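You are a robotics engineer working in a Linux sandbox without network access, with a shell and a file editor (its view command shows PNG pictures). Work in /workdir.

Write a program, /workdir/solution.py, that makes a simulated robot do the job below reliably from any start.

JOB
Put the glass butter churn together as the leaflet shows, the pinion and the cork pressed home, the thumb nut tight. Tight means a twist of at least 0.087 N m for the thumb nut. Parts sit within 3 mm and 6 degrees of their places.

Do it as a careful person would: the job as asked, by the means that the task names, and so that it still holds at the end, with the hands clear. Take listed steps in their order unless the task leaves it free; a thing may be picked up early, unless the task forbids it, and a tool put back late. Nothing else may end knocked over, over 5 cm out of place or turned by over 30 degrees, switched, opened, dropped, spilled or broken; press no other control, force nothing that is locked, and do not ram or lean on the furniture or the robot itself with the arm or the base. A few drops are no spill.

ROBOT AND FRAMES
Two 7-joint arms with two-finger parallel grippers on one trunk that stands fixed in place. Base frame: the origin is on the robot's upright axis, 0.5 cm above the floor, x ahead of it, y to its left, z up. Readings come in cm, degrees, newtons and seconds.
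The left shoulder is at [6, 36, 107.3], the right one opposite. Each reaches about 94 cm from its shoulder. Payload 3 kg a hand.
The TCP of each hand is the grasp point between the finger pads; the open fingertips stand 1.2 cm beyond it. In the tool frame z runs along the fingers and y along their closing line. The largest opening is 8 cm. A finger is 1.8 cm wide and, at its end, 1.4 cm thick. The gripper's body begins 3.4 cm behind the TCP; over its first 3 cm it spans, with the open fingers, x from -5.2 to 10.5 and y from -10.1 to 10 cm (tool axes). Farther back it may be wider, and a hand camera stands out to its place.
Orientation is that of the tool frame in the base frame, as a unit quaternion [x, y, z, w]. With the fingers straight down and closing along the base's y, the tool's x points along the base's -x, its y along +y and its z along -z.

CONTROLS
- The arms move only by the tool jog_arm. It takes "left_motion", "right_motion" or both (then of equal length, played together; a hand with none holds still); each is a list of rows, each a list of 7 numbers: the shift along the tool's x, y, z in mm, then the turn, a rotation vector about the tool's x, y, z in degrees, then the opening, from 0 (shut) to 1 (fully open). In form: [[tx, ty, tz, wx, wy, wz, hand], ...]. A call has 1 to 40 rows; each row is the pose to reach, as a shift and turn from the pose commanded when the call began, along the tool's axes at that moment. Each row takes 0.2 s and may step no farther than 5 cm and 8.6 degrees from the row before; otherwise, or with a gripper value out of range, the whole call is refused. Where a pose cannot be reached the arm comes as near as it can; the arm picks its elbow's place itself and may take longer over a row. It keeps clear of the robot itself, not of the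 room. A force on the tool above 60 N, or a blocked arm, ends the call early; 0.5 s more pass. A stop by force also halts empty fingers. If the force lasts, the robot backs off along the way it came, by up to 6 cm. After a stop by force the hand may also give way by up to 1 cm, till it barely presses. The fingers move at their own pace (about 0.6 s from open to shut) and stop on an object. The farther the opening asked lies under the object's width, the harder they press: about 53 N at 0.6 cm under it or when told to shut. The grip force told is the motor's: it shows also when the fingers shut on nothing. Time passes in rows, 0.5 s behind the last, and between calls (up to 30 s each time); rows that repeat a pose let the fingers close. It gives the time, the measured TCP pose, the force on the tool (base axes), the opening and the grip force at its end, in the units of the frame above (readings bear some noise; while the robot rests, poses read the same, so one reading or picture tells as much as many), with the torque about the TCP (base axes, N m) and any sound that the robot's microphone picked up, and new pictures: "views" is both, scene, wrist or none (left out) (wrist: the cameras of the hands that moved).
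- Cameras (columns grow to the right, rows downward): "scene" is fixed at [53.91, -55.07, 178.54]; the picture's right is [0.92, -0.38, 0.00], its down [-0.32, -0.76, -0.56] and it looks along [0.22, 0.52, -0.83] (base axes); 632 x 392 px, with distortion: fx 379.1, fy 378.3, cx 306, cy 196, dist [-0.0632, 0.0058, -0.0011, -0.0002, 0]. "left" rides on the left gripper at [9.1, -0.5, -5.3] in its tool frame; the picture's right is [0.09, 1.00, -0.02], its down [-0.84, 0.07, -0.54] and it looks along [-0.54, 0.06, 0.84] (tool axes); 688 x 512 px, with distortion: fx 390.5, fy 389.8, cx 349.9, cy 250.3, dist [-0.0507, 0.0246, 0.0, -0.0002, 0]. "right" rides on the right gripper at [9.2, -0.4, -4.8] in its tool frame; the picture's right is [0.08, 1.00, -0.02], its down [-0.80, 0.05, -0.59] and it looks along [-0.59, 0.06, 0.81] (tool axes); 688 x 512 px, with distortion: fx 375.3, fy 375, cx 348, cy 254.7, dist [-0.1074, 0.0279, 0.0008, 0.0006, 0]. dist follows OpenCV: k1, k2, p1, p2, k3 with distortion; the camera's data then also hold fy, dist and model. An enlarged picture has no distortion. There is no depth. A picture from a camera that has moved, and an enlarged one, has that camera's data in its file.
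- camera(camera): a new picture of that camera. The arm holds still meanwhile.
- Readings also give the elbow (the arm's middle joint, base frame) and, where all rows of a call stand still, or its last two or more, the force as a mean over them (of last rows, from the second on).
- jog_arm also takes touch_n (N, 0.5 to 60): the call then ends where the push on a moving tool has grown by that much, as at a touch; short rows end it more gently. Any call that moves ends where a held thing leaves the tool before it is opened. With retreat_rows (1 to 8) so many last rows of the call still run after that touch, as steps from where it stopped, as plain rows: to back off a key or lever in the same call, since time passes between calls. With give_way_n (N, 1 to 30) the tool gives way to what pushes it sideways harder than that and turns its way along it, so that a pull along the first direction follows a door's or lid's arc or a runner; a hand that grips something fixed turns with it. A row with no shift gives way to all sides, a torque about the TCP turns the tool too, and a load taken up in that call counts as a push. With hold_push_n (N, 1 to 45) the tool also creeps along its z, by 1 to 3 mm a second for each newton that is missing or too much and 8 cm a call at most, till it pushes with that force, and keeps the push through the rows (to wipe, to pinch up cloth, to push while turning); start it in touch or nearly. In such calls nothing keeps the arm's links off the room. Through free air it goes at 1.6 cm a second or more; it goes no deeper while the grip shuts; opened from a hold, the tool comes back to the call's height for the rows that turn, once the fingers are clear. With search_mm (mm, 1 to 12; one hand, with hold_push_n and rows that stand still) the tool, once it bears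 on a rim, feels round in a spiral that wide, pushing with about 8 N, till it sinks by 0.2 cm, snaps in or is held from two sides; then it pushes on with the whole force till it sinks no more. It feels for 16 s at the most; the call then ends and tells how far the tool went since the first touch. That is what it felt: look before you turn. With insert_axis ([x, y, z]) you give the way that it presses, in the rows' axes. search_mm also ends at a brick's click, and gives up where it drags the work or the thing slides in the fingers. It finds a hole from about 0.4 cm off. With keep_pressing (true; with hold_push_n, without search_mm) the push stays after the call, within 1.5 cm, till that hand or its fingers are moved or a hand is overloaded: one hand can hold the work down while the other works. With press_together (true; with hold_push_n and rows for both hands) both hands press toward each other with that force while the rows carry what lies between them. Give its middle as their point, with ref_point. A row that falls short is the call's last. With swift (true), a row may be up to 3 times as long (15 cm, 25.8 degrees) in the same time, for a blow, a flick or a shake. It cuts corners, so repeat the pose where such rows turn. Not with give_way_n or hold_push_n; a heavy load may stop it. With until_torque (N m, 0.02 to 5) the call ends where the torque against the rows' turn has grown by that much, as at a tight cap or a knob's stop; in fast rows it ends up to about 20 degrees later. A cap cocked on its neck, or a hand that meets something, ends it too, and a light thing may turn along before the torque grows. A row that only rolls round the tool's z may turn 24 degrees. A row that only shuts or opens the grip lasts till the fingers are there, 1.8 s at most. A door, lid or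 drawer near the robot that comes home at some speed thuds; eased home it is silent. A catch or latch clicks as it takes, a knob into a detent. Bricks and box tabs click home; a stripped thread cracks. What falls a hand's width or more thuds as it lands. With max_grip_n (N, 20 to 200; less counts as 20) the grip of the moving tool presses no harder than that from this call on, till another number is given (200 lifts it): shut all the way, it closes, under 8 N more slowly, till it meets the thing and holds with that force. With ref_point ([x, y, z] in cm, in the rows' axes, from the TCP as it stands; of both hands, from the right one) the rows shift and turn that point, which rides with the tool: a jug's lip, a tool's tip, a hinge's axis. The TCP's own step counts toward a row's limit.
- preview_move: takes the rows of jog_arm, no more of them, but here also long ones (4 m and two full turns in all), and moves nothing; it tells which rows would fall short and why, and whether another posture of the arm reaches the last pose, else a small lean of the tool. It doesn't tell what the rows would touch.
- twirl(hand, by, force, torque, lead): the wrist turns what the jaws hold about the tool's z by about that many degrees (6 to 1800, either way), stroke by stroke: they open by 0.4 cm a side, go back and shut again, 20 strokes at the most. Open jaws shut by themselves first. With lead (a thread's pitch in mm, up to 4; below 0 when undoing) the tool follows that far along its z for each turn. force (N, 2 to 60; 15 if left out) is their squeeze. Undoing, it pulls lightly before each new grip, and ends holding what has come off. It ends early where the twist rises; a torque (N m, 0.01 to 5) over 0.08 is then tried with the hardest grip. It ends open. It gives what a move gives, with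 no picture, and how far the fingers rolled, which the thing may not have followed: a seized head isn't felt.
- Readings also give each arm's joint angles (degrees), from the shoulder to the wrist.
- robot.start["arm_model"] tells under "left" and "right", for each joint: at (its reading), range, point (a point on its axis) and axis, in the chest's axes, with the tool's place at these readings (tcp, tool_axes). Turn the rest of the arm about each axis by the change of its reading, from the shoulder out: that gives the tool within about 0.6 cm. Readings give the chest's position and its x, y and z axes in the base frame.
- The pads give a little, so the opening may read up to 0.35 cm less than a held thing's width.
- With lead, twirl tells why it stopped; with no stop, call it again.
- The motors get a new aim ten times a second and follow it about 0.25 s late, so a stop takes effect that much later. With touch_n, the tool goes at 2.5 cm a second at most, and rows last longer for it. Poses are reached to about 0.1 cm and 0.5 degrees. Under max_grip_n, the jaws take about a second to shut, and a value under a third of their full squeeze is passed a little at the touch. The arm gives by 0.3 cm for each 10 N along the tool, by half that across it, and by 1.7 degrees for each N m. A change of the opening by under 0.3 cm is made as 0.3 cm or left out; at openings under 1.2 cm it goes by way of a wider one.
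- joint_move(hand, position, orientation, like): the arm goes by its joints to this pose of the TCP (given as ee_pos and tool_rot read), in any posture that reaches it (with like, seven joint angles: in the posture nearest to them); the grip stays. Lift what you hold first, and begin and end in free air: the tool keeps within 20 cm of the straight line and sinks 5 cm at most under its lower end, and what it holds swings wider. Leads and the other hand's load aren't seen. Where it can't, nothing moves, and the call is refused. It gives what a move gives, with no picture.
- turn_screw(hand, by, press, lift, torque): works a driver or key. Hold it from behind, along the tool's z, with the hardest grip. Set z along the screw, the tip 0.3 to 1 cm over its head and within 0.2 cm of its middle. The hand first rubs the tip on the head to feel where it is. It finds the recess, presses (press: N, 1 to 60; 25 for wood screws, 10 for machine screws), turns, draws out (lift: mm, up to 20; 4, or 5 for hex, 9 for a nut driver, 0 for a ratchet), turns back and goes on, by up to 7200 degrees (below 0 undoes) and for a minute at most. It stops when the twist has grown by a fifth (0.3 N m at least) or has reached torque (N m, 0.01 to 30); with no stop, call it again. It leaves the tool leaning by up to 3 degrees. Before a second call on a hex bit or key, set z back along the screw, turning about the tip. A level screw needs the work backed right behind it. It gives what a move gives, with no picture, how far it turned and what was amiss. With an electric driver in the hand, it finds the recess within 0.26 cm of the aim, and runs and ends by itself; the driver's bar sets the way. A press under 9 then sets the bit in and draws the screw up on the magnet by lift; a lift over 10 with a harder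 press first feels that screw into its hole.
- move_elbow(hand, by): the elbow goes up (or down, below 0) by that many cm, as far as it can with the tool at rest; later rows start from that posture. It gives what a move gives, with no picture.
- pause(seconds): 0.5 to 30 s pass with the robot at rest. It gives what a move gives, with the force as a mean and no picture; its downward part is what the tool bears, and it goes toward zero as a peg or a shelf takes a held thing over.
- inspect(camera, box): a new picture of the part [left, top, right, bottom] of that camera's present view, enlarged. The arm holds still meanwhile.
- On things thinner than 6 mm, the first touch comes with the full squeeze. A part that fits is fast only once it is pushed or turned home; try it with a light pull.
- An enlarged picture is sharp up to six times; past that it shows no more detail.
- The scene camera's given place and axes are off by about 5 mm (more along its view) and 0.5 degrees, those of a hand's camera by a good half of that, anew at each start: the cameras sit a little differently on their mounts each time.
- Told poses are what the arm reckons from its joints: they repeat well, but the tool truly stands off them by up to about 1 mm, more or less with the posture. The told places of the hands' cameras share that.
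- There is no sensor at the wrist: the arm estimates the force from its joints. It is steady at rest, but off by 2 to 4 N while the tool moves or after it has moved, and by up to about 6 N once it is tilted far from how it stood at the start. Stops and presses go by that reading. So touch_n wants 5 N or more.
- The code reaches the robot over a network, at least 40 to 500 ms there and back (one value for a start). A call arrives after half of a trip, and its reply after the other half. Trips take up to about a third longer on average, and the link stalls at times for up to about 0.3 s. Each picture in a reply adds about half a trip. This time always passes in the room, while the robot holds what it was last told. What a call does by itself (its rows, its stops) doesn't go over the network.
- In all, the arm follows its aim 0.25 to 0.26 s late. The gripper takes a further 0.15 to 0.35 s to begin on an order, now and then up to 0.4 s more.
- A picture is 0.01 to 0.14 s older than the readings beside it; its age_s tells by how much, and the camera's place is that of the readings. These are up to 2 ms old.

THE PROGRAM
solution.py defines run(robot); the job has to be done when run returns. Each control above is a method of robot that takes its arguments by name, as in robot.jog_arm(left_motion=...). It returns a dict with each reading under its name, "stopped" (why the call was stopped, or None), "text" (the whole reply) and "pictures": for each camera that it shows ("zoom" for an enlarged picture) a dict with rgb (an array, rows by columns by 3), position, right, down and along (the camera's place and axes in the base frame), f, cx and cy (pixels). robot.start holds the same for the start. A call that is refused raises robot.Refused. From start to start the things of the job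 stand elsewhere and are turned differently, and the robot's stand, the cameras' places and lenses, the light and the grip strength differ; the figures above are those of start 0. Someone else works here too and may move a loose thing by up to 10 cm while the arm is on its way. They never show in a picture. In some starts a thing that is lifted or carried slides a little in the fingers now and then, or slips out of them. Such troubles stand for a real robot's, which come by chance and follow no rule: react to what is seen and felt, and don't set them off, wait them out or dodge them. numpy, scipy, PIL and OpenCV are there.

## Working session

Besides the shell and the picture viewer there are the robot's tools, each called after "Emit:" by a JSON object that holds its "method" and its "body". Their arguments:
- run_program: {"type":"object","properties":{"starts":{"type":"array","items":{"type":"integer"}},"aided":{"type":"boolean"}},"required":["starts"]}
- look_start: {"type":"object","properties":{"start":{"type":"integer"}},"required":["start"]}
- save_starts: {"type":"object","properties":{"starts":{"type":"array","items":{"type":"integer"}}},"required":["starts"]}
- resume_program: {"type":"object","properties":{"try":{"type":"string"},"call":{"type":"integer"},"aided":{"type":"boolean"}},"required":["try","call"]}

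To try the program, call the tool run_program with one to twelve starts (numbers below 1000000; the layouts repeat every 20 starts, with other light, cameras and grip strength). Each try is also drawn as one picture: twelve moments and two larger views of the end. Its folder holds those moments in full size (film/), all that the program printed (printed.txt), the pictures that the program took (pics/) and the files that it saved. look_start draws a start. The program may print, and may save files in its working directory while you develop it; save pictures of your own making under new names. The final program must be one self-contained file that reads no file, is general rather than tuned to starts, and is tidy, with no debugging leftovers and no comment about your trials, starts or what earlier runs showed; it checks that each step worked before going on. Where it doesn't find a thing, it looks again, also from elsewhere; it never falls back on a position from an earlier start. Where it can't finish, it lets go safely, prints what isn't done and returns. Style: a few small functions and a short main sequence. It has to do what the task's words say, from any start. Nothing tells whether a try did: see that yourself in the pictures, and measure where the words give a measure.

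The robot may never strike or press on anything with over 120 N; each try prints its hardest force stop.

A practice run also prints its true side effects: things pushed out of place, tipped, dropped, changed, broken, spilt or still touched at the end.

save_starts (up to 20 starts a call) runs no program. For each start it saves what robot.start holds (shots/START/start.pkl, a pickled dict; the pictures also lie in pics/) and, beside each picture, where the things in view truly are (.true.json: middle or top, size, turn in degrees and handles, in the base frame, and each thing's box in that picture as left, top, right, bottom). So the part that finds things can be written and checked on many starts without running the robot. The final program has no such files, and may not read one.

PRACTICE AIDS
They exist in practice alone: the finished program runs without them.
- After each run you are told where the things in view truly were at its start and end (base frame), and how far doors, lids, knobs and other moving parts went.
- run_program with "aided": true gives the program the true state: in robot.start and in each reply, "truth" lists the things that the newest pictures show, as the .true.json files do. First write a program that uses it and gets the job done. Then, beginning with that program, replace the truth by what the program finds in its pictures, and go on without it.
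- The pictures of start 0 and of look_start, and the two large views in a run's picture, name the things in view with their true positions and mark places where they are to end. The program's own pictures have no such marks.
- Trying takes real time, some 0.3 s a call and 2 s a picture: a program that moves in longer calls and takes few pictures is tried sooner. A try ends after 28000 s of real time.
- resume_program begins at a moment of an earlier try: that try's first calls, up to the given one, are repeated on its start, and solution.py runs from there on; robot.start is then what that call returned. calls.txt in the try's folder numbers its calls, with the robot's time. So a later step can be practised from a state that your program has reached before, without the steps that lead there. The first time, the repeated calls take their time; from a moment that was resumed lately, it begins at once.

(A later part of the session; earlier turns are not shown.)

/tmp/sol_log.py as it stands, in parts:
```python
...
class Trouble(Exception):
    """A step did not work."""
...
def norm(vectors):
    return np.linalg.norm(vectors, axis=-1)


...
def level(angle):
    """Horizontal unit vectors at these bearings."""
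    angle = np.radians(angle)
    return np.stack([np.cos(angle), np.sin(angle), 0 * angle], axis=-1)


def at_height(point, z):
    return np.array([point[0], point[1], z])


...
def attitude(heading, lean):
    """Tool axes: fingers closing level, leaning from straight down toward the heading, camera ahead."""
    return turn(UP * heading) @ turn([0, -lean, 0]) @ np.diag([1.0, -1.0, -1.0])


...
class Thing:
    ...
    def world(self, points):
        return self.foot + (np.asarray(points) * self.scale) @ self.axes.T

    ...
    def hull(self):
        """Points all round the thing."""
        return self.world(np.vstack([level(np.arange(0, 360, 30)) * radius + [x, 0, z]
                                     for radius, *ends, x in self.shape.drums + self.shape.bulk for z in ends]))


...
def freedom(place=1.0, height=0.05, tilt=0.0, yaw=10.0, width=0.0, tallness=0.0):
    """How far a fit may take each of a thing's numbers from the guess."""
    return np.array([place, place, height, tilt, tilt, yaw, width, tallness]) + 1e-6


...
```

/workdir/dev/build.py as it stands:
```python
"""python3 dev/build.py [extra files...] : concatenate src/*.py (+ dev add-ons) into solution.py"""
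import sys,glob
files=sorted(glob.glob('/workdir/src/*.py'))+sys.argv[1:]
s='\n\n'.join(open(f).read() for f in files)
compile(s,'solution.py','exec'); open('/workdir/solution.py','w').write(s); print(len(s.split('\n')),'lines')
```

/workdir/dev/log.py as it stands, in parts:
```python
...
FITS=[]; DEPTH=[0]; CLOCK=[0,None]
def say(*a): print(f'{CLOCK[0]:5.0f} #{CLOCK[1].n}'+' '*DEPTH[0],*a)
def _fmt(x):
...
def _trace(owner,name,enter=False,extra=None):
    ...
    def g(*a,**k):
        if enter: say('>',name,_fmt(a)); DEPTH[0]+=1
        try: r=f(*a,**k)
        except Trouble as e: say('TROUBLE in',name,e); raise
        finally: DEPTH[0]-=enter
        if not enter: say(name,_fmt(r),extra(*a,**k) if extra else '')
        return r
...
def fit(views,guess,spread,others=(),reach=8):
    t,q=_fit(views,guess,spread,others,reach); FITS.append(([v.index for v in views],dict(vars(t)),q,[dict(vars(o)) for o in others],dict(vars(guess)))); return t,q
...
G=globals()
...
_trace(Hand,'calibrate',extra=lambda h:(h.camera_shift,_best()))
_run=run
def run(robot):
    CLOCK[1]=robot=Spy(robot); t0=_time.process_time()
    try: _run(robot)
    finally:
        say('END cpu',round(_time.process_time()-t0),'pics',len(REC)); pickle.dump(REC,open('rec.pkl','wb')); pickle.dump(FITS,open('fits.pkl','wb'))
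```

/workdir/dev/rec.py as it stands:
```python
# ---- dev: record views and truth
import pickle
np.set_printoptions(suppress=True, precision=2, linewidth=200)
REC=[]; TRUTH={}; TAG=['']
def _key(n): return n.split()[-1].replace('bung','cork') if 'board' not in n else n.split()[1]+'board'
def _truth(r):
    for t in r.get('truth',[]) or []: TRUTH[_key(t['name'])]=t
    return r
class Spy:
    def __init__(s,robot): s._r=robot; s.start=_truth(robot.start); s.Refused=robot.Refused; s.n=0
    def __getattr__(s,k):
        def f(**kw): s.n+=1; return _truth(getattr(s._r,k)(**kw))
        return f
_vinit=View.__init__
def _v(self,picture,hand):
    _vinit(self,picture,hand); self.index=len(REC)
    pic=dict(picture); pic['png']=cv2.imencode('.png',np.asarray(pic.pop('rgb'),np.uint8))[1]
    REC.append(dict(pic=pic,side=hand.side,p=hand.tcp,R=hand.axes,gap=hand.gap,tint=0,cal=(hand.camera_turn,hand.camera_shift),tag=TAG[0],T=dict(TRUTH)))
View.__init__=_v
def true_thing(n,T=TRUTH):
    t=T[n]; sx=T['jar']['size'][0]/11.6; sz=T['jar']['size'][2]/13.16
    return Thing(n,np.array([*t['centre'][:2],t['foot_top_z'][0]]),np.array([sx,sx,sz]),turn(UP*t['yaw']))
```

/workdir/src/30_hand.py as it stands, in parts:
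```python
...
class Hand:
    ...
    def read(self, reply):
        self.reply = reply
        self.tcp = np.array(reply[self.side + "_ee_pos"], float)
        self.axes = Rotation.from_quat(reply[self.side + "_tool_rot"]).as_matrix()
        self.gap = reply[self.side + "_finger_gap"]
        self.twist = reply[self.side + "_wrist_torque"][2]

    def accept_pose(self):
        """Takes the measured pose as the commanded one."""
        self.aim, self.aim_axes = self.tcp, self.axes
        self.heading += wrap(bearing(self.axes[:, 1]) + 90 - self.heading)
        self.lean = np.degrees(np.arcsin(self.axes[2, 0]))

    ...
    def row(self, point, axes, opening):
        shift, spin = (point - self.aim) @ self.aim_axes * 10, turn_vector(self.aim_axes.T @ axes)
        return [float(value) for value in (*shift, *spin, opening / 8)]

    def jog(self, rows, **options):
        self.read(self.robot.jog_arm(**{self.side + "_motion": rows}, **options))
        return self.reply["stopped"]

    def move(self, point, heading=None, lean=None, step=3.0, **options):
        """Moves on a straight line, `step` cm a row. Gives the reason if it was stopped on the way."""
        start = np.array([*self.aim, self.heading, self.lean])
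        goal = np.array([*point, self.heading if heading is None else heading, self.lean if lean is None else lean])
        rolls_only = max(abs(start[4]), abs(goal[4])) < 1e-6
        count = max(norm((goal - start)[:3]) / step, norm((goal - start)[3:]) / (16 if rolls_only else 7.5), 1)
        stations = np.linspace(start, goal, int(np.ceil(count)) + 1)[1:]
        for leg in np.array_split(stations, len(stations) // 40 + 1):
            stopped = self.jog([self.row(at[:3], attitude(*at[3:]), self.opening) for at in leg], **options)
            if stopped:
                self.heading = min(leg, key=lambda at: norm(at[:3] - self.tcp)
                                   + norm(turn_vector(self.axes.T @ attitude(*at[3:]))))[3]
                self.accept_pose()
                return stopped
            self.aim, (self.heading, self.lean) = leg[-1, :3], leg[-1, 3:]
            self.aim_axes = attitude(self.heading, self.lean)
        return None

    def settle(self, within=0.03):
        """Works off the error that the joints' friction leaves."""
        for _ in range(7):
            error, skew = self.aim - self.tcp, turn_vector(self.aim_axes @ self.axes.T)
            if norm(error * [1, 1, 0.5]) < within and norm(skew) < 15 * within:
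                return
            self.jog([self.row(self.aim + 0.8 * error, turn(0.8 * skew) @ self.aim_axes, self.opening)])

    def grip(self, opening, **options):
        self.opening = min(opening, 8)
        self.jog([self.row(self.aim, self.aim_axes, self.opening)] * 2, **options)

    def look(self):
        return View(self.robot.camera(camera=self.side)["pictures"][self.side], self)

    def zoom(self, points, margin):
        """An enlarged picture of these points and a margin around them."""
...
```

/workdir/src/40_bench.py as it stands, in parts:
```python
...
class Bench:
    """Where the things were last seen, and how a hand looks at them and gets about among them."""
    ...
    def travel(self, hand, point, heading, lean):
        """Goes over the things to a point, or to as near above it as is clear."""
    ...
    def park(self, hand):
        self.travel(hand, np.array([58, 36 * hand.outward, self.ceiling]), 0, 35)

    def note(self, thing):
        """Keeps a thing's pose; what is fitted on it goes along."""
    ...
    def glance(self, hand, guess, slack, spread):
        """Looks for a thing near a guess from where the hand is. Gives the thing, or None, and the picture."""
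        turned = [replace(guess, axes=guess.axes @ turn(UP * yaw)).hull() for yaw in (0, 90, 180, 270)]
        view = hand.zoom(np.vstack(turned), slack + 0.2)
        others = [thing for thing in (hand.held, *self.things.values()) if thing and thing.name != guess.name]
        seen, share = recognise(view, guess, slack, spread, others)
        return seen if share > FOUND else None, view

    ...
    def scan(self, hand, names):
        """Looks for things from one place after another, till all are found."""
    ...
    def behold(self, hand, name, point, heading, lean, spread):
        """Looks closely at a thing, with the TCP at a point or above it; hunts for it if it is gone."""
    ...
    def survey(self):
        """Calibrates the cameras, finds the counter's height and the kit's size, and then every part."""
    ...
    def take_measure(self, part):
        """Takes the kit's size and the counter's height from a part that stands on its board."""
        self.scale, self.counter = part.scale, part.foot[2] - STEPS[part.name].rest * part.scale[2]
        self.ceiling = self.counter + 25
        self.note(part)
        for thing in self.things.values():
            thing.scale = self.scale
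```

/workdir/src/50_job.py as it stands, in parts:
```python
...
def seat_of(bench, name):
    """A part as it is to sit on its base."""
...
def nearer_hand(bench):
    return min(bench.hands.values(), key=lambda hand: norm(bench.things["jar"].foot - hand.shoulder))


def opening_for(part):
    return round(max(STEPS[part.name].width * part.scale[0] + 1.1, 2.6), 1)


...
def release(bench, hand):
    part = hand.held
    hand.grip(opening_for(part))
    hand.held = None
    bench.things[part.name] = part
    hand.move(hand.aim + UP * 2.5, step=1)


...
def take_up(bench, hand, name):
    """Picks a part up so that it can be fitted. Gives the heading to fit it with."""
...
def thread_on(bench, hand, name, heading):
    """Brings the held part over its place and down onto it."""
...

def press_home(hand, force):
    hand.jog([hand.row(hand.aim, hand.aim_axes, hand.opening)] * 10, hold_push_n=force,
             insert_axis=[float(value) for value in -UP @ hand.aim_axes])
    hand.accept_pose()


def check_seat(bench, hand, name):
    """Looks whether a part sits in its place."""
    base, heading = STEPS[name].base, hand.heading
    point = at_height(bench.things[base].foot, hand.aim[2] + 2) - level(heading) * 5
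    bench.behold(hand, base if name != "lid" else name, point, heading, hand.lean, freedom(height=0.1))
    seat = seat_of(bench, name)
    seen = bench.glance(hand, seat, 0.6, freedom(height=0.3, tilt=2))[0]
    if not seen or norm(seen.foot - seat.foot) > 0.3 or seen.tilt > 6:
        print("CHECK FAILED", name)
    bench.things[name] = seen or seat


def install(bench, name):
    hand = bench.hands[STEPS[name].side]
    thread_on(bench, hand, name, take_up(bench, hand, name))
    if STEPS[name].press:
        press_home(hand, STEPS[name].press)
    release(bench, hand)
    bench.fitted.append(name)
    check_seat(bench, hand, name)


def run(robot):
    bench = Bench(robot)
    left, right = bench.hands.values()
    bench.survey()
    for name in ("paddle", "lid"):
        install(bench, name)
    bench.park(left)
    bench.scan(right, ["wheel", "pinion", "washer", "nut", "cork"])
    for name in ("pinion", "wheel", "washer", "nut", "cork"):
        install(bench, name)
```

```bash
cd /workdir && python3 - <<'E'
import re
def sub(path,a,b,n=1):
    s=open(path).read(); assert s.count(a)>=1,(path,a); open(path,'w').write(s.replace(a,b) if n==0 else s.replace(a,b,n))
sub('src/40_bench.py','''        for thing in self.things.values():
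            thing.scale = self.scale''','''        for name, thing in self.things.items():
            rest = STEPS[name].rest if name in STEPS else 0
            thing.scale, thing.foot = self.scale, at_height(thing.foot, self.counter + rest * self.scale[2])''')
sub('src/40_bench.py','''        self.travel(hand, np.array([58, 36 * hand.outward, self.ceiling]), 0, 35)
''','''        point = np.array([58, 36 * hand.outward, self.ceiling])
        if norm((hand.aim - point)[:2]) > 1:
            self.travel(hand, point, 0, 35)

    def engage(self, side):
        """Gives a hand, with the other one out of its way."""
        self.park(self.hands["left" if side == "right" else "right"])
        return self.hands[side]
''')
sub('src/30_hand.py','''            self.aim_axes = attitude(self.heading, self.lean)
        return None''','''            self.aim_axes = attitude(self.heading, self.lean)
        if not options and norm(self.aim - self.tcp) > 0.5:
            self.accept_pose()
        return None''')
sub('src/30_hand.py','''    def look(self):''','''    def press(self, force):
        """Presses straight down and eases off again."""
        for push, rows in ((force, 10), (3, 5)):
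            self.jog([self.row(self.aim, self.aim_axes, self.opening)] * rows, hold_push_n=push,
                     insert_axis=[float(value) for value in -UP @ self.aim_axes])
        self.accept_pose()

    def look(self):''')
s=open('src/50_job.py').read()
s=s[:s.index('def press_home')]+'''def check_seat(bench, hand, name):
    """Looks whether a part sits in its place."""
    base, heading = STEPS[name].base, hand.heading
    point = at_height(bench.things[base].foot, hand.aim[2] + 2) - level(heading) * 5
    bench.behold(hand, base if name != "lid" else name, point, heading, hand.lean, freedom(height=0.1))
    seat = seat_of(bench, name)
    seen = bench.glance(hand, seat, 0.6, freedom(height=0.3, tilt=2))[0]
    if not seen or norm(seen.foot - seat.foot) > 0.3 or seen.tilt > 6:
        print("CHECK FAILED", name)
    bench.things[name] = seen or seat


def install(bench, name):
    hand = bench.engage(STEPS[name].side)
    if name not in bench.things:
        bench.scan(hand, ["wheel", "pinion", "washer", "nut", "cork"])
    thread_on(bench, hand, name, take_up(bench, hand, name))
    if STEPS[name].press:
        hand.press(STEPS[name].press)
    release(bench, hand)
    bench.fitted.append(name)
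    check_seat(bench, hand, name)


def screw_nut(bench):
    hand = bench.engage(nearer_hand(bench).side)
    hand.grip(opening_for(bench.things["nut"]))
    middle = bench.things["wheel"].yaw
    bench.behold(hand, "lid", bench.things["nut"].world([0, 0, 5]) - level(middle) * 4, middle, 35, freedom(height=0.05))
    bench.behold(hand, "nut", bench.things["nut"].world([0, 0, 4]), middle, 35, freedom(height=0.2))
    centre = at_height(bench.things["nut"].foot, bench.things["lid"].world([0, 0, 5.2])[2] + 1.42)
    half = min(np.degrees(np.arccos((1.62 / bench.scale[0] + 0.32) / HANDLE)), 37.5)
    hand.move(at_height(centre, hand.aim[2]))
    if hand.move(centre, step=0.5, touch_n=10):
        raise Trouble("the fingers met something over the nut")
    tight = 0
    for stroke in range(60):
        middle = bench.things["wheel"].yaw
        hand.move(centre, middle + half, 35)
        e0 = hand.tcp - centre
        hand.settle(0.1)
        hand.grip(0, max_grip_n=40)
        say("stroke", stroke, e0, hand.tcp - centre, hand.gap, hand.twist)
        for piece in (1, 2, 3):
            before = bench.things["lid"].foot
            stopped = hand.move(centre - UP * 0.008 * piece, middle + half * (1 - piece / 1.5), 35, **(dict(until_torque=0.15) if stroke % 2 else {}))
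            lid = fit([hand.zoom(bench.things["lid"].hull(), 1)], bench.things["lid"], freedom(height=0.02), list(bench.things.values())[3:], reach=14)
            bench.note(lid[0])
            swing = (lid[0].foot - before) @ level(middle + 90)
            T = TRUTH
            say(f" h{hand.heading:.0f} {'STOP' if stopped else ''} tw {hand.twist} f{hand.reply[hand.side+'_wrist_force']} e{hand.tcp - centre} g{hand.gap} q{lid[1]:.2f} sw {swing:.2f} err{(lid[0].foot-true_thing('lid').foot)[:2]} | nut {T['nut']['yaw']} z{T['nut']['foot_top_z'][0]} lid {T['lid']['yaw']} wh {T['wheel']['yaw']} jar {T['jar']['centre'][:2]} {T['jar']['yaw']}")
            if swing > 0.35:
                tight = 1
                break
        hand.grip(opening_for(bench.things["nut"]))
        say("  open", hand.twist)
        if tight:
            break
    hand.move(hand.aim + UP * 3, step=1)


def perform(bench, name):
    screw_nut(bench) if name == "screw" else install(bench, name)


ORDER = ("paddle", "lid", "pinion", "wheel", "washer", "nut", "screw", "cork")


def run(robot):
    bench = Bench(robot)
    bench.survey()
    for name in ORDER:
        perform(bench, name)
    bench.park(bench.hands["right"])
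'''
s=s.replace('''    hand.held = None
    bench.things[part.name] = part''','''    hand.accept_pose()
    hand.held = None
    bench.things[part.name] = part''')
open('src/50_job.py','w').write(s)
sub('dev/log.py','_run=run','''def _pack(o):
    if isinstance(o,(Bench,Hand,Thing,View)): return ('@',type(o).__name__,{k:_pack(v) for k,v in vars(o).items() if k not in('robot','reply','rgb','smooth')})
    if isinstance(o,dict): return {k:_pack(v) for k,v in o.items()}
    if isinstance(o,np.ndarray): return ('@','arr',o.tolist())
    return o.item() if isinstance(o,np.generic) else o
def _unpack(o):
    if isinstance(o,tuple) and o[:1]==('@',):
        if o[1]=='arr': return np.array(o[2])
        x=object.__new__(G[o[1]]); vars(x).update(_unpack(o[2])); return x
    return {k:_unpack(v) for k,v in o.items()} if isinstance(o,dict) else o
_perform=perform
def perform(bench,name):
    open('states.txt','a').write(repr((name,CLOCK[1].n,_pack(bench),TRUTH))+'\\n'); return _perform(bench,name)
STATE=None
def _resume(robot):
    name,robot.n,b,T=STATE; TRUTH.update(T); bench=_unpack(b)
    for h in bench.hands.values(): h.robot=robot; h.reply=robot.start
    for n in ORDER[ORDER.index(name):][:STEPCOUNT]: perform(bench,n)
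    for h in bench.hands.values(): bench.park(h)
_run=run''')
sub('dev/log.py','try: _run(robot)','try: (_resume if STATE else _run)(robot)')
open('dev/resume.py','w').write('''"""resume.py RUN STEP [count]: builds solution.py to go on from the start of STEP of that run; prints the call number"""
import sys,subprocess
st=[l for l in open(f'/workdir/runs/{sys.argv[1]}/states.txt') if l.startswith(f"('{sys.argv[2]}'")][0]
open('/tmp/state.py','w').write(f'STATE={st}STEPCOUNT={(sys.argv[3:] or [99])[0]}\\n')
subprocess.run('python3 dev/build.py dev/rec.py dev/log.py /tmp/state.py'.split()+sys.argv[4:]); print('call',eval(st)[1])
''')
E
python3 dev/build.py dev/rec.py dev/log.py
```

```text
1084 lines
```

Emit:
{"method": "run_program", "body": {"starts": [40,41,42,43], "aided": true}}

```text
start 40: the program crashed; ended at 153 s after 132 calls; force stops 0; side effects: churn lid is still touched; picture: runs/018_start40/film.png
truly, at the start (base frame, cm): butter churn jar middle [74.2, -1.8, 89.0], turned -174.0 degrees; churn paddle middle [72.4, 32.0, 91.3], turned 119.0 degrees; churn lid middle [69.7, 22.2, 86.6], turned 137.0 degrees; crank wheel middle [72.2, -27.2, 87.8], turned 147.0 degrees; steel washer middle [74.5, -35.5, 85.1], turned -3.0 degrees; cork bung middle [75.5, -18.4, 85.2], turned -125.0 degrees; brass pinion middle [65.5, -16.7, 84.9], turned 60.0 degrees; thumb nut middle [64.6, -35.7, 84.8], turned 95.0 degrees; churn lid board middle [69.3, 26.1, 84.7], turned -86.0 degrees; churn gear board middle [70.5, -27.1, 84.1], turned -93.0 degrees; breakfast bowl middle [89.3, 15.8, 86.5], turned 1.0 degrees; apple ring middle [88.6, -28.9, 83.5], turned 1.0 degrees
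truly, at the end (base frame, cm): butter churn jar middle [74.1, -1.7, 89.0], turned -174.0 degrees; churn paddle middle [74.1, -1.7, 91.3], turned 95.0 degrees; churn lid middle [66.3, 5.7, 107.8], turned 11.0 degrees; crank wheel middle [72.2, -27.2, 87.8], turned 147.0 degrees; steel washer middle [74.5, -35.5, 85.1], turned -3.0 degrees; cork bung middle [75.5, -18.4, 85.2], turned -125.0 degrees; brass pinion middle [65.5, -16.7, 84.9], turned 60.0 degrees; thumb nut middle [64.6, -35.7, 84.8], turned 95.0 degrees; churn gear board middle [70.5, -27.1, 84.1], turned -93.0 degrees; churn lid board middle [69.3, 26.1, 84.7], turned -86.0 degrees; breakfast bowl middle [89.3, 15.8, 86.5], turned 1.0 degrees; apple ring middle [87.3, -15.0, 83.5], turned 1.0 degrees; apple ring middle [88.6, -28.9, 83.5], turned 1.0 degrees; apple ring middle [87.9, -21.9, 83.5], turned 1.0 degrees
truly, parts that move: kitchen scale tare button slides from 0 (shut) to 2 (open) mm: -0 at the start, -0 to -0 on the way, -0 at the end; salad spinner crank turns from 0 (shut) to 360 (open) degrees: -0 at the start, -0 to -0 on the way, -0 at the end; fruit dryer heat dial turns from 0 (shut) to 210 (open) degrees: 0 at the start, 0 to 0 on the way, 0 at the end; fruit dryer top tray slides from 0 (shut) to 165 (open) mm: 0 at the start, 0 to 0 on the way, 0 at the end; larder cupboard drawer slides from 0 (shut) to 558 (open) mm: 0 at the start, 0 to 0 on the way, 0 at the end; linen unit second drawer slides from 0 (shut) to 558 (open) mm: 0 at the start, 0 to 0 on the way, 0 at the end
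39 #120   check_hold  lid[69.64 22.18 86.47] y25 t0.2 ERR[-0.06  0.08 -0.13] y0 t0 q0.86 v[34] gap 2.08 in hand [-1.42 -0.04  2.57]
  139 #120  > thread_on   lid -28.91
  143 #123   glance  v35 (jar q0.49)
  143 #123   > scan   jar
  146 #126    glance  v37 (jar q0.26)
  146 #127    glance  v38 (jar q0.27)
  152 #132    glance jar[74.16 -1.61 83.12] y-0 t0.0 ERR[ 0.06  0.09 -0.08] y174 t0 v41 (jar q0.59)
  152 #132   TROUBLE in find_entry the jar was not where it had been
  152 #132   TROUBLE in thread_on the jar was not where it had been
  152 #132  TROUBLE in install the jar was not where it had been
  152 #132 END cpu 12 pics 42
Traceback (most recent call last):
  File "solution.py", line 1081, in run
    try: (_resume if STATE else _run)(robot)
         ~~~~~~~~~~~~~~~~~~~~~~~~~~~~^^^^^^^
  File "solution.py", line 988, in run
    perform(bench, name)
    ~~~~~~~^^^^^^^^^^^^^
  File "solution.py", line 1071, in perform
    open('states.txt','a').write(repr((name,CLOCK[1].n,_pack(bench),TRUTH))+'\n'); return _perform(bench,name)
                                                                                          ~~~~~~~~^^^^^^^^^^^^
  File "solution.py", line 978, in perform
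    screw_nut(bench) if name == "screw" else install(bench, name)
                                             ~~~~~~~^^^^^^^^^^^^^
  File "solution.py", line 1034, in g
    try: r=f(*a,**k)
           ~^^^^^^^^
  File "solution.py", line 932, in install
    thread_on(bench, hand, name, take_up(bench, hand, name))
    ~~~~~~~~~^^^^^^^^^^^^^^^^^^^^^^^^^^^^^^^^^^^^^^^^^^^^^^^
  File "solution.py", line 1034, in g
    try: r=f(*a,**k)
           ~^^^^^^^^
  File "solution.py", line 901, in thread_on
    entry = find_entry(bench, hand, name, heading) + (trial > 1) * 0.1 * level(trial * 140)
            ~~~~~~~~~~^^^^^^^^^^^^^^^^^^^^^^^^^^^^
  File "solution.py", line 1034, in g
    try: r=f(*a,**k)
           ~^^^^^^^^
  File "solution.py", line 884, in find_entry
    bench.behold(hand, step.base, point, heading, lean, freedom(height=0.1))
    ~~~~~~~~~~~~^^^^^^^^^^^^^^^^^^^^^^^^^^^^^^^^^^^^^^^^^^^^^^^^^^^^^^^^^^^^
  File "solution.py", line 694, in behold
    raise Trouble(f"the {name} was not where it had been")
<run_path>.Trouble: the jar was not where it had been

start 41: the program crashed; ended at 159 s after 137 calls; force stops 0; side effects: churn lid is still touched; picture: runs/018_start41/film.png
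truly, at the start (base frame, cm): butter churn jar middle [72.4, -10.7, 103.5], turned 59.0 degrees; churn paddle middle [74.7, 30.7, 106.3], turned 137.0 degrees; churn lid middle [69.2, 15.9, 100.6], turned 177.0 degrees; crank wheel middle [70.7, -38.3, 102.1], turned 142.0 degrees; steel washer middle [72.6, -47.9, 98.8], turned -8.0 degrees; cork bung middle [75.2, -28.7, 98.9], turned 153.0 degrees; brass pinion middle [65.3, -30.1, 98.5], turned -171.0 degrees; thumb nut middle [63.2, -48.0, 98.4], turned -80.0 degrees; churn gear board middle [68.7, -38.1, 97.5], turned -98.0 degrees
truly, at the end (base frame, cm): butter churn jar middle [72.4, -10.7, 103.5], turned 59.0 degrees; churn paddle middle [72.3, -10.6, 106.3], turned 106.0 degrees; churn lid middle [66.4, -10.3, 121.1], turned -15.0 degrees; crank wheel middle [70.7, -38.3, 102.1], turned 142.0 degrees; steel washer middle [72.6, -47.9, 98.8], turned -8.0 degrees; cork bung middle [75.2, -28.7, 98.9], turned 153.0 degrees; brass pinion middle [65.3, -30.1, 98.5], turned -171.0 degrees; thumb nut middle [63.2, -48.0, 98.4], turned -80.0 degrees; churn gear board middle [68.7, -38.1, 97.5], turned -98.0 degrees; apple ring middle [88.2, -24.3, 96.8], turned -27.0 degrees; breakfast bowl middle [94.4, 9.4, 100.4], turned -4.0 degrees; apple ring middle [88.4, -33.9, 96.8], turned -4.0 degrees; churn lid board middle [70.5, 23.7, 98.3], turned -93.0 degrees; apple ring middle [88.3, -42.0, 96.8], turned -4.0 degrees
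truly, parts that move: linen unit top drawer slides from 0 (shut) to 647 (open) mm: 0 at the start, 0 to 0 on the way, 0 at the end; larder cupboard drawer slides from 0 (shut) to 647 (open) mm: 0 at the start, 0 to 0 on the way, 0 at the end; fruit dryer heat dial turns from 0 (shut) to 210 (open) degrees: 0 at the start, 0 to 0 on the way, 0 at the end; kitchen scale tare button slides from 0 (shut) to 2 (open) mm: -0 at the start, -0 to -0 on the way, -0 at the end
  136 #118   > scan   jar
  137 #121    glance  v45 (jar q0.14)
  140 #124    glance  v47 (jar q0.16)
  153 #133    glance  v52 (jar q0.02)
  153 #134    glance  v53 (jar q0.19)
  158 #137    glance  v55 (jar q0.19)
  158 #137    TROUBLE in scan could not find the jar
  158 #137   TROUBLE in find_entry could not find the jar
  158 #137   TROUBLE in thread_on could not find the jar
  158 #137  TROUBLE in install could not find the jar
  158 #137 END cpu 19 pics 56
Traceback (most recent call last):
  File "solution.py", line 1081, in run
    try: (_resume if STATE else _run)(robot)
         ~~~~~~~~~~~~~~~~~~~~~~~~~~~~^^^^^^^
  File "solution.py", line 988, in run
    perform(bench, name)
    ~~~~~~~^^^^^^^^^^^^^
  File "solution.py", line 1071, in perform
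    open('states.txt','a').write(repr((name,CLOCK[1].n,_pack(bench),TRUTH))+'\n'); return _perform(bench,name)
                                                                                          ~~~~~~~~^^^^^^^^^^^^
  File "solution.py", line 978, in perform
    screw_nut(bench) if name == "screw" else install(bench, name)
                                             ~~~~~~~^^^^^^^^^^^^^
  File "solution.py", line 1034, in g
    try: r=f(*a,**k)
           ~^^^^^^^^
  File "solution.py", line 932, in install
    thread_on(bench, hand, name, take_up(bench, hand, name))
    ~~~~~~~~~^^^^^^^^^^^^^^^^^^^^^^^^^^^^^^^^^^^^^^^^^^^^^^^
  File "solution.py", line 1034, in g
    try: r=f(*a,**k)
           ~^^^^^^^^
  File "solution.py", line 901, in thread_on
    entry = find_entry(bench, hand, name, heading) + (trial > 1) * 0.1 * level(trial * 140)
            ~~~~~~~~~~^^^^^^^^^^^^^^^^^^^^^^^^^^^^
  File "solution.py", line 1034, in g
    try: r=f(*a,**k)
           ~^^^^^^^^
  File "solution.py", line 884, in find_entry
    bench.behold(hand, step.base, point, heading, lean, freedom(height=0.1))
    ~~~~~~~~~~~~^^^^^^^^^^^^^^^^^^^^^^^^^^^^^^^^^^^^^^^^^^^^^^^^^^^^^^^^^^^^
  File "solution.py", line 693, in behold
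    self.scan(hand, [name])
    ~~~~~~~~~^^^^^^^^^^^^^^
  File "solution.py", line 1034, in g
    try: r=f(*a,**k)
           ~^^^^^^^^
  File "solution.py", line 686, in scan
    raise Trouble("could not find the " + ", the ".join(missing))
<run_path>.Trouble: could not find the jar

start 42: the program crashed; ended at 240 s after 162 calls; force stops 0; side effects: churn wheel is still touched; picture: runs/018_start42/film.png
truly, at the start (base frame, cm): butter churn jar middle [70.9, -4.1, 103.2], turned 153.0 degrees; churn paddle middle [77.5, 30.5, 106.1], turned -87.0 degrees; churn lid middle [71.7, 17.0, 100.2], turned -3.0 degrees; crank wheel middle [72.1, -28.7, 101.7], turned 153.0 degrees; steel washer middle [76.2, -38.7, 98.2], turned 3.0 degrees; cork bung middle [75.0, -17.2, 98.4], turned -167.0 degrees; brass pinion middle [63.4, -16.2, 97.9], turned 35.0 degrees; thumb nut middle [66.1, -36.0, 97.9], turned 50.0 degrees; churn lid board middle [72.6, 24.6, 97.7], turned -102.0 degrees; churn gear board middle [69.9, -28.9, 96.9], turned -87.0 degrees
truly, at the end (base frame, cm): butter churn jar middle [70.8, -4.0, 103.2], turned 153.0 degrees; churn paddle middle [70.8, -4.1, 106.1], turned -113.0 degrees; churn lid middle [70.8, -4.1, 112.8], turned 12.0 degrees; crank wheel middle [72.2, -28.8, 104.2], turned 154.0 degrees; steel washer middle [76.2, -38.7, 98.2], turned 3.0 degrees; cork bung middle [75.0, -17.2, 98.4], turned -167.0 degrees; brass pinion middle [70.8, -4.1, 114.2], turned 46.0 degrees; thumb nut middle [66.1, -36.0, 97.9], turned 50.0 degrees; churn gear board middle [69.9, -28.9, 96.9], turned -87.0 degrees; apple ring middle [88.4, -27.0, 96.1], turned 176.0 degrees; apple ring middle [88.4, -35.1, 96.2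], turned -4.0 degrees; apple ring middle [88.3, -19.0, 96.1], turned -4.0 degrees; churn lid board middle [72.6, 24.6, 97.7], turned -102.0 degrees; fruit dryer bottom tray middle [109.5, -28.9, 103.7], slid to 0.0 (shut 0.0, open 19.1); fruit dryer middle tray middle [109.5, -28.9, 109.3], slid to 0.0 (shut 0.0, open 19.1); fruit dryer top tray middle [109.5, -28.9, 115.0], slid to 0.0 (shut 0.0, open 19.1)
truly, parts that move: linen unit top drawer slides from 0 (shut) to 644 (open) mm: 0 at the start, 0 to 0 on the way, 0 at the end; larder cupboard drawer slides from 0 (shut) to 644 (open) mm: 0 at the start, 0 to 0 on the way, 0 at the end; fruit dryer heat dial turns from 0 (shut) to 210 (open) degrees: 0 at the start, 0 to 0 on the way, 0 at the end; fruit dryer top tray slides from 0 (shut) to 191 (open) mm: 0 at the start, 0 to 0 on the way, 0 at the end; fruit dryer middle tray slides from 0 (shut) to 191 (open) mm: 0 at the start, 0 to 0 on the way, 0 at the end; fruit dryer bottom tray slides from 0 (shut) to 191 (open) mm: 0 at the start, 0 to 0 on the way, 0 at the end
 in <module>
  File "solution.py", line 1081, in run
    try: (_resume if STATE else _run)(robot)
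         ~~~~~~~~~~~~~~~~~~~~~~~~~~~~^^^^^^^
  File "solution.py", line 988, in run
    perform(bench, name)
    ~~~~~~~^^^^^^^^^^^^^
  File "solution.py", line 1071, in perform
    open('states.txt','a').write(repr((name,CLOCK[1].n,_pack(bench),TRUTH))+'\n'); return _perform(bench,name)
                                                                                          ~~~~~~~~^^^^^^^^^^^^
  File "solution.py", line 978, in perform
    screw_nut(bench) if name == "screw" else install(bench, name)
                                             ~~~~~~~^^^^^^^^^^^^^
  File "solution.py", line 1034, in g
    try: r=f(*a,**k)
           ~^^^^^^^^
  File "solution.py", line 932, in install
    thread_on(bench, hand, name, take_up(bench, hand, name))
                                 ~~~~~~~^^^^^^^^^^^^^^^^^^^
  File "solution.py", line 873, in take_up
    turn_round(bench, hand, name, seat.yaw + best_take - best_leave)
    ~~~~~~~~~~^^^^^^^^^^^^^^^^^^^^^^^^^^^^^^^^^^^^^^^^^^^^^^^^^^^^^^
  File "solution.py", line 1034, in g
    try: r=f(*a,**k)
           ~^^^^^^^^
  File "solution.py", line 859, in turn_round
    bench.travel(hand, point, leave, lean)
    ~~~~~~~~~~~~^^^^^^^^^^^^^^^^^^^^^^^^^^
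  File "solution.py", line 628, in travel
    stopped = stopped or hand.move(at_height(end, max(height, end[2])), heading, lean)
                         ~~~~~~~~~^^^^^^^^^^^^^^^^^^^^^^^^^^^^^^^^^^^^^^^^^^^^^^^^^^^^
  File "solution.py", line 529, in move
    stopped = self.jog([self.row(at[:3], attitude(*at[3:]), self.opening) for at in leg], **options)
  File "solution.py", line 1046, in _j
    r=_jog(self,rows,**k); CLOCK[0]=self.reply['time']; heard=[l for l in self.reply['text'].split('\n') if l.startswith('heard')]
  File "solution.py", line 518, in jog
    self.read(self.robot.jog_arm(**{self.side + "_motion": rows}, **options))
              ~~~~~~~~~~~~~~~~~~^^^^^^^^^^^^^^^^^^^^^^^^^^^^^^^^^^^^^^^^^^^^
  File "solution.py", line 1003, in f
    def f(**kw): s.n+=1; return _truth(getattr(s._r,k)(**kw))
                                       ~~~~~~~~~~~~~~~^^^^^^
           ~~~~~~~~~~~~^^
Refused: row 1 steps farther than a row can; nothing moved

start 43: the program crashed; ended at 49 s after 37 calls; force stops 0; side effects: none; picture: runs/018_start43/film.png
truly, at the start (base frame, cm): butter churn jar middle [75.6, 15.9, 89.8], turned -29.0 degrees; churn paddle middle [83.0, 39.8, 92.4], turned -91.0 degrees; churn lid middle [75.5, 28.1, 87.2], turned 144.0 degrees; crank wheel middle [78.5, -13.4, 88.5], turned 164.0 degrees; steel washer middle [83.0, -20.4, 85.5], turned 14.0 degrees; cork bung middle [79.0, -4.4, 85.6], turned 14.0 degrees; brass pinion middle [72.5, -7.6, 85.2], turned 72.0 degrees; thumb nut middle [72.1, -21.7, 85.2], turned 152.0 degrees; churn gear board middle [76.9, -13.9, 84.3], turned -76.0 degrees
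truly, at the end (base frame, cm): butter churn jar middle [75.6, 15.9, 89.8], turned -29.0 degrees; churn paddle middle [83.0, 39.8, 92.4], turned -91.0 degrees; churn lid middle [75.5, 28.1, 87.2], turned 144.0 degrees; crank wheel middle [78.5, -13.4, 88.5], turned 164.0 degrees; steel washer middle [83.0, -20.4, 85.5], turned 14.0 degrees; cork bung middle [79.0, -4.4, 85.6], turned 14.0 degrees; brass pinion middle [72.5, -7.6, 85.2], turned 72.0 degrees; thumb nut middle [72.1, -21.7, 85.2], turned 152.0 degrees; churn gear board middle [76.9, -13.9, 84.3], turned -76.0 degrees; apple ring middle [93.0, -8.6, 83.6], turned -2.0 degrees; apple ring middle [93.2, -15.6, 83.6], turned -2.0 degrees; apple ring middle [92.8, -1.6, 83.6], turned -2.0 degrees; fruit dryer heat dial middle [102.7, -9.4, 86.6], turned to 0.0 degrees (shut 0.0, open 210.0)
truly, parts that move: kitchen scale tare button slides from 0 (shut) to 2 (open) mm: -0 at the start, -0 to -0 on the way, -0 at the end; fruit dryer heat dial turns from 0 (shut) to 210 (open) degrees: 0 at the start, 0 to 0 on the way, 0 at the end
    1 #6 calibrate True (array([-0.03,  0.2 , -0.22]), 'q0.95 v[2, 3]')
    9 #11 calibrate True (array([-0.05,  0.23,  0.2 ]), 'q0.91 v[5, 6]')
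   18 #14 rough_lid  
   20 #16 rough_lid lid[75.47 28.06 84.27] y0 t0.0 ERR[-0.03 -0.04 -0.03] y-144 t0 
   20 #17 glance lid[75.41 28.16 84.11] y144 t0.0 ERR[-0.09  0.06 -0.19] y0 t0 v10 (lid q0.78)
   20 #17 take_measure  83.12 [87.07 87.07 99.24] true 83.3 [87.07 87.07 98.78]
   20 #17 > scan   jar paddle
   22 #20  glance jar[75.58 15.88 83.26] y-0 t0.0 ERR[-0.02 -0.02 -0.04] y29 t0 v12 (jar q0.63)
   32 #25  glance  v15 (paddle q0.14)
   32 #26  glance  v16 (paddle q0.20)
   32 #27  glance  v17 (paddle q0.14)
   46 #34  glance  v21 (paddle q0.27)
   46 #35  glance  v22 (paddle q0.14)
   46 #36  glance  v23 (paddle q0.27)
   46 #37  glance  v24 (paddle q0.17)
   46 #37  TROUBLE in scan could not find the paddle
   46 #37 END cpu 11 pics 25
Traceback (most recent call last):
  File "solution.py", line 1081, in run
    try: (_resume if STATE else _run)(robot)
         ~~~~~~~~~~~~~~~~~~~~~~~~~~~~^^^^^^^
  File "solution.py", line 986, in run
    bench.survey()
    ~~~~~~~~~~~~^^
  File "solution.py", line 730, in survey
    self.scan(left, ["jar", "paddle"])
    ~~~~~~~~~^^^^^^^^^^^^^^^^^^^^^^^^^
  File "solution.py", line 1034, in g
    try: r=f(*a,**k)
           ~^^^^^^^^
  File "solution.py", line 686, in scan
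    raise Trouble("could not find the " + ", the ".join(missing))
<run_path>.Trouble: could not find the paddle
```

```bash
cd /workdir && cat > dev/ed.py <<'E'
def sub(path,a,b):
    path='/workdir/'+{'t':'src/10_things.py','v':'src/20_vision.py','h':'src/30_hand.py','b':'src/40_bench.py','j':'src/50_job.py'}.get(path,path)
    s=open(path).read(); assert s.count(a)==1,(path,s.count(a),a); open(path,'w').write(s.replace(a,b))
def setdef(path,name,text):
    """replace a top-level or method def by name"""
    import re
    path='/workdir/'+{'t':'src/10_things.py','v':'src/20_vision.py','h':'src/30_hand.py','b':'src/40_bench.py','j':'src/50_job.py'}.get(path,path)
    L=open(path).read().split('\n'); i=[k for k,l in enumerate(L) if re.match(r'\s*def '+name+r'\(',l)]; assert len(i)==1,(name,i); i=i[0]
    ind=len(L[i])-len(L[i].lstrip()); j=i+1
    while j<len(L) and (not L[j].strip() or len(L[j])-len(L[j].lstrip())>ind): j+=1
    while not L[j-1].strip(): j-=1
    L[i:j]=text.strip('\n').split('\n') if text.strip() else []
    open(path,'w').write('\n'.join(L))
E
python3 - <<'E'
exec(open('dev/ed.py').read())
sub('dev/log.py',"def say(*a): print(f'{CLOCK[0]:5.0f} #{CLOCK[1].n}'+' '*DEPTH[0],*a)","LOG=open('log.txt','w'); _print=print\ndef say(*a): _print(f'{CLOCK[0]:4.0f} #{CLOCK[1].n}'+' '*DEPTH[0],*a,file=LOG,flush=True)\ndef print(*a): say('PRINT',*a)")
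sub('dev/log.py',"    finally:\n        say('END","    except Exception as e:\n        import traceback; say('CRASH',repr(e),[f.name for f in traceback.extract_tb(e.__traceback__) if f.name!='g']); _print('CRASH',repr(e))\n    finally:\n        say('END")
sub('h',"        rolls_only = max(abs(start[4]), abs(goal[4])) < 1e-6\n","")
sub('h',"(16 if rolls_only else 7.5)","7.5")
E
sed -n '/install  lid/,/thread_on/p' runs/018_start40/printed.txt | grep -v glance | cut -c1-170; grep -A3 'thread_on   lid' runs/018_start41/printed.txt | cut -c1-150
python3 dev/show.py 018_start43 14r 17r 18r 19r; cp /tmp/a.png /tmp/b.png; python3 dev/show.py 018_start40 34 35 35r 23
```

```text
   98 #86 > install  lid
   98 #86  plan 0.01 35 -12.18 -28.91 
   98 #86  plan 12.76 35 62.82 -43.91 
   98 #86  > turn_round   lid 28.51
   98 #86   plan 0.06 0 112.82 2.82 
   98 #86   > pick   lid 112.82 0
  107 #92    examine lid[69.63 22.27 84.04] y137 t0.3 ERR[-0.07  0.07 -0.06] y0 t0 
  115 #99    check_hold  lid[69.55 22.46 86.5 ] y137 t0.3 ERR[-0.05  0.06 -0.  ] y0 t0 q0.74 v[31] gap 1.97 in hand [ 0.14 -0.02  2.58]
  122 #103     jog {'touch_n'} stopped in row 9 (left hand): the force on the tool changed by as much as was asked; the c [69.51 22.24 87.09] f [0.3, -0.4, 1.1] gap 1.97
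  123 #104     jog {'touch_n'} stopped in row 3 (left hand): the force on the tool changed by as much as was asked; the c [69.49 22.23 87.09] f [0.5, -2.1, 0.5] gap 1.97
  123 #104   lower 0.55 
  125 #106  plan 0.01 35 -12.20 -28.91 
  125 #106  plan 0.01 35 -12.20 -28.91 
  125 #106  > pick   lid -12.20 35
  132 #113   examine lid[69.66 22.24 83.94] y25 t0.2 ERR[-0.04  0.14 -0.16] y0 t0 
  139 #120   check_hold  lid[69.64 22.18 86.47] y25 t0.2 ERR[-0.06  0.08 -0.13] y0 t0 q0.86 v[34] gap 2.08 in hand [-1.42 -0.04  2.57]
  139 #120  > thread_on   lid -28.91
  131 #115  > thread_on   lid -35.12
  136 #118   glance  v43 (jar q0.46)
  136 #118   > scan   jar
  137 #121    glance  v45 (jar q0.14)
```

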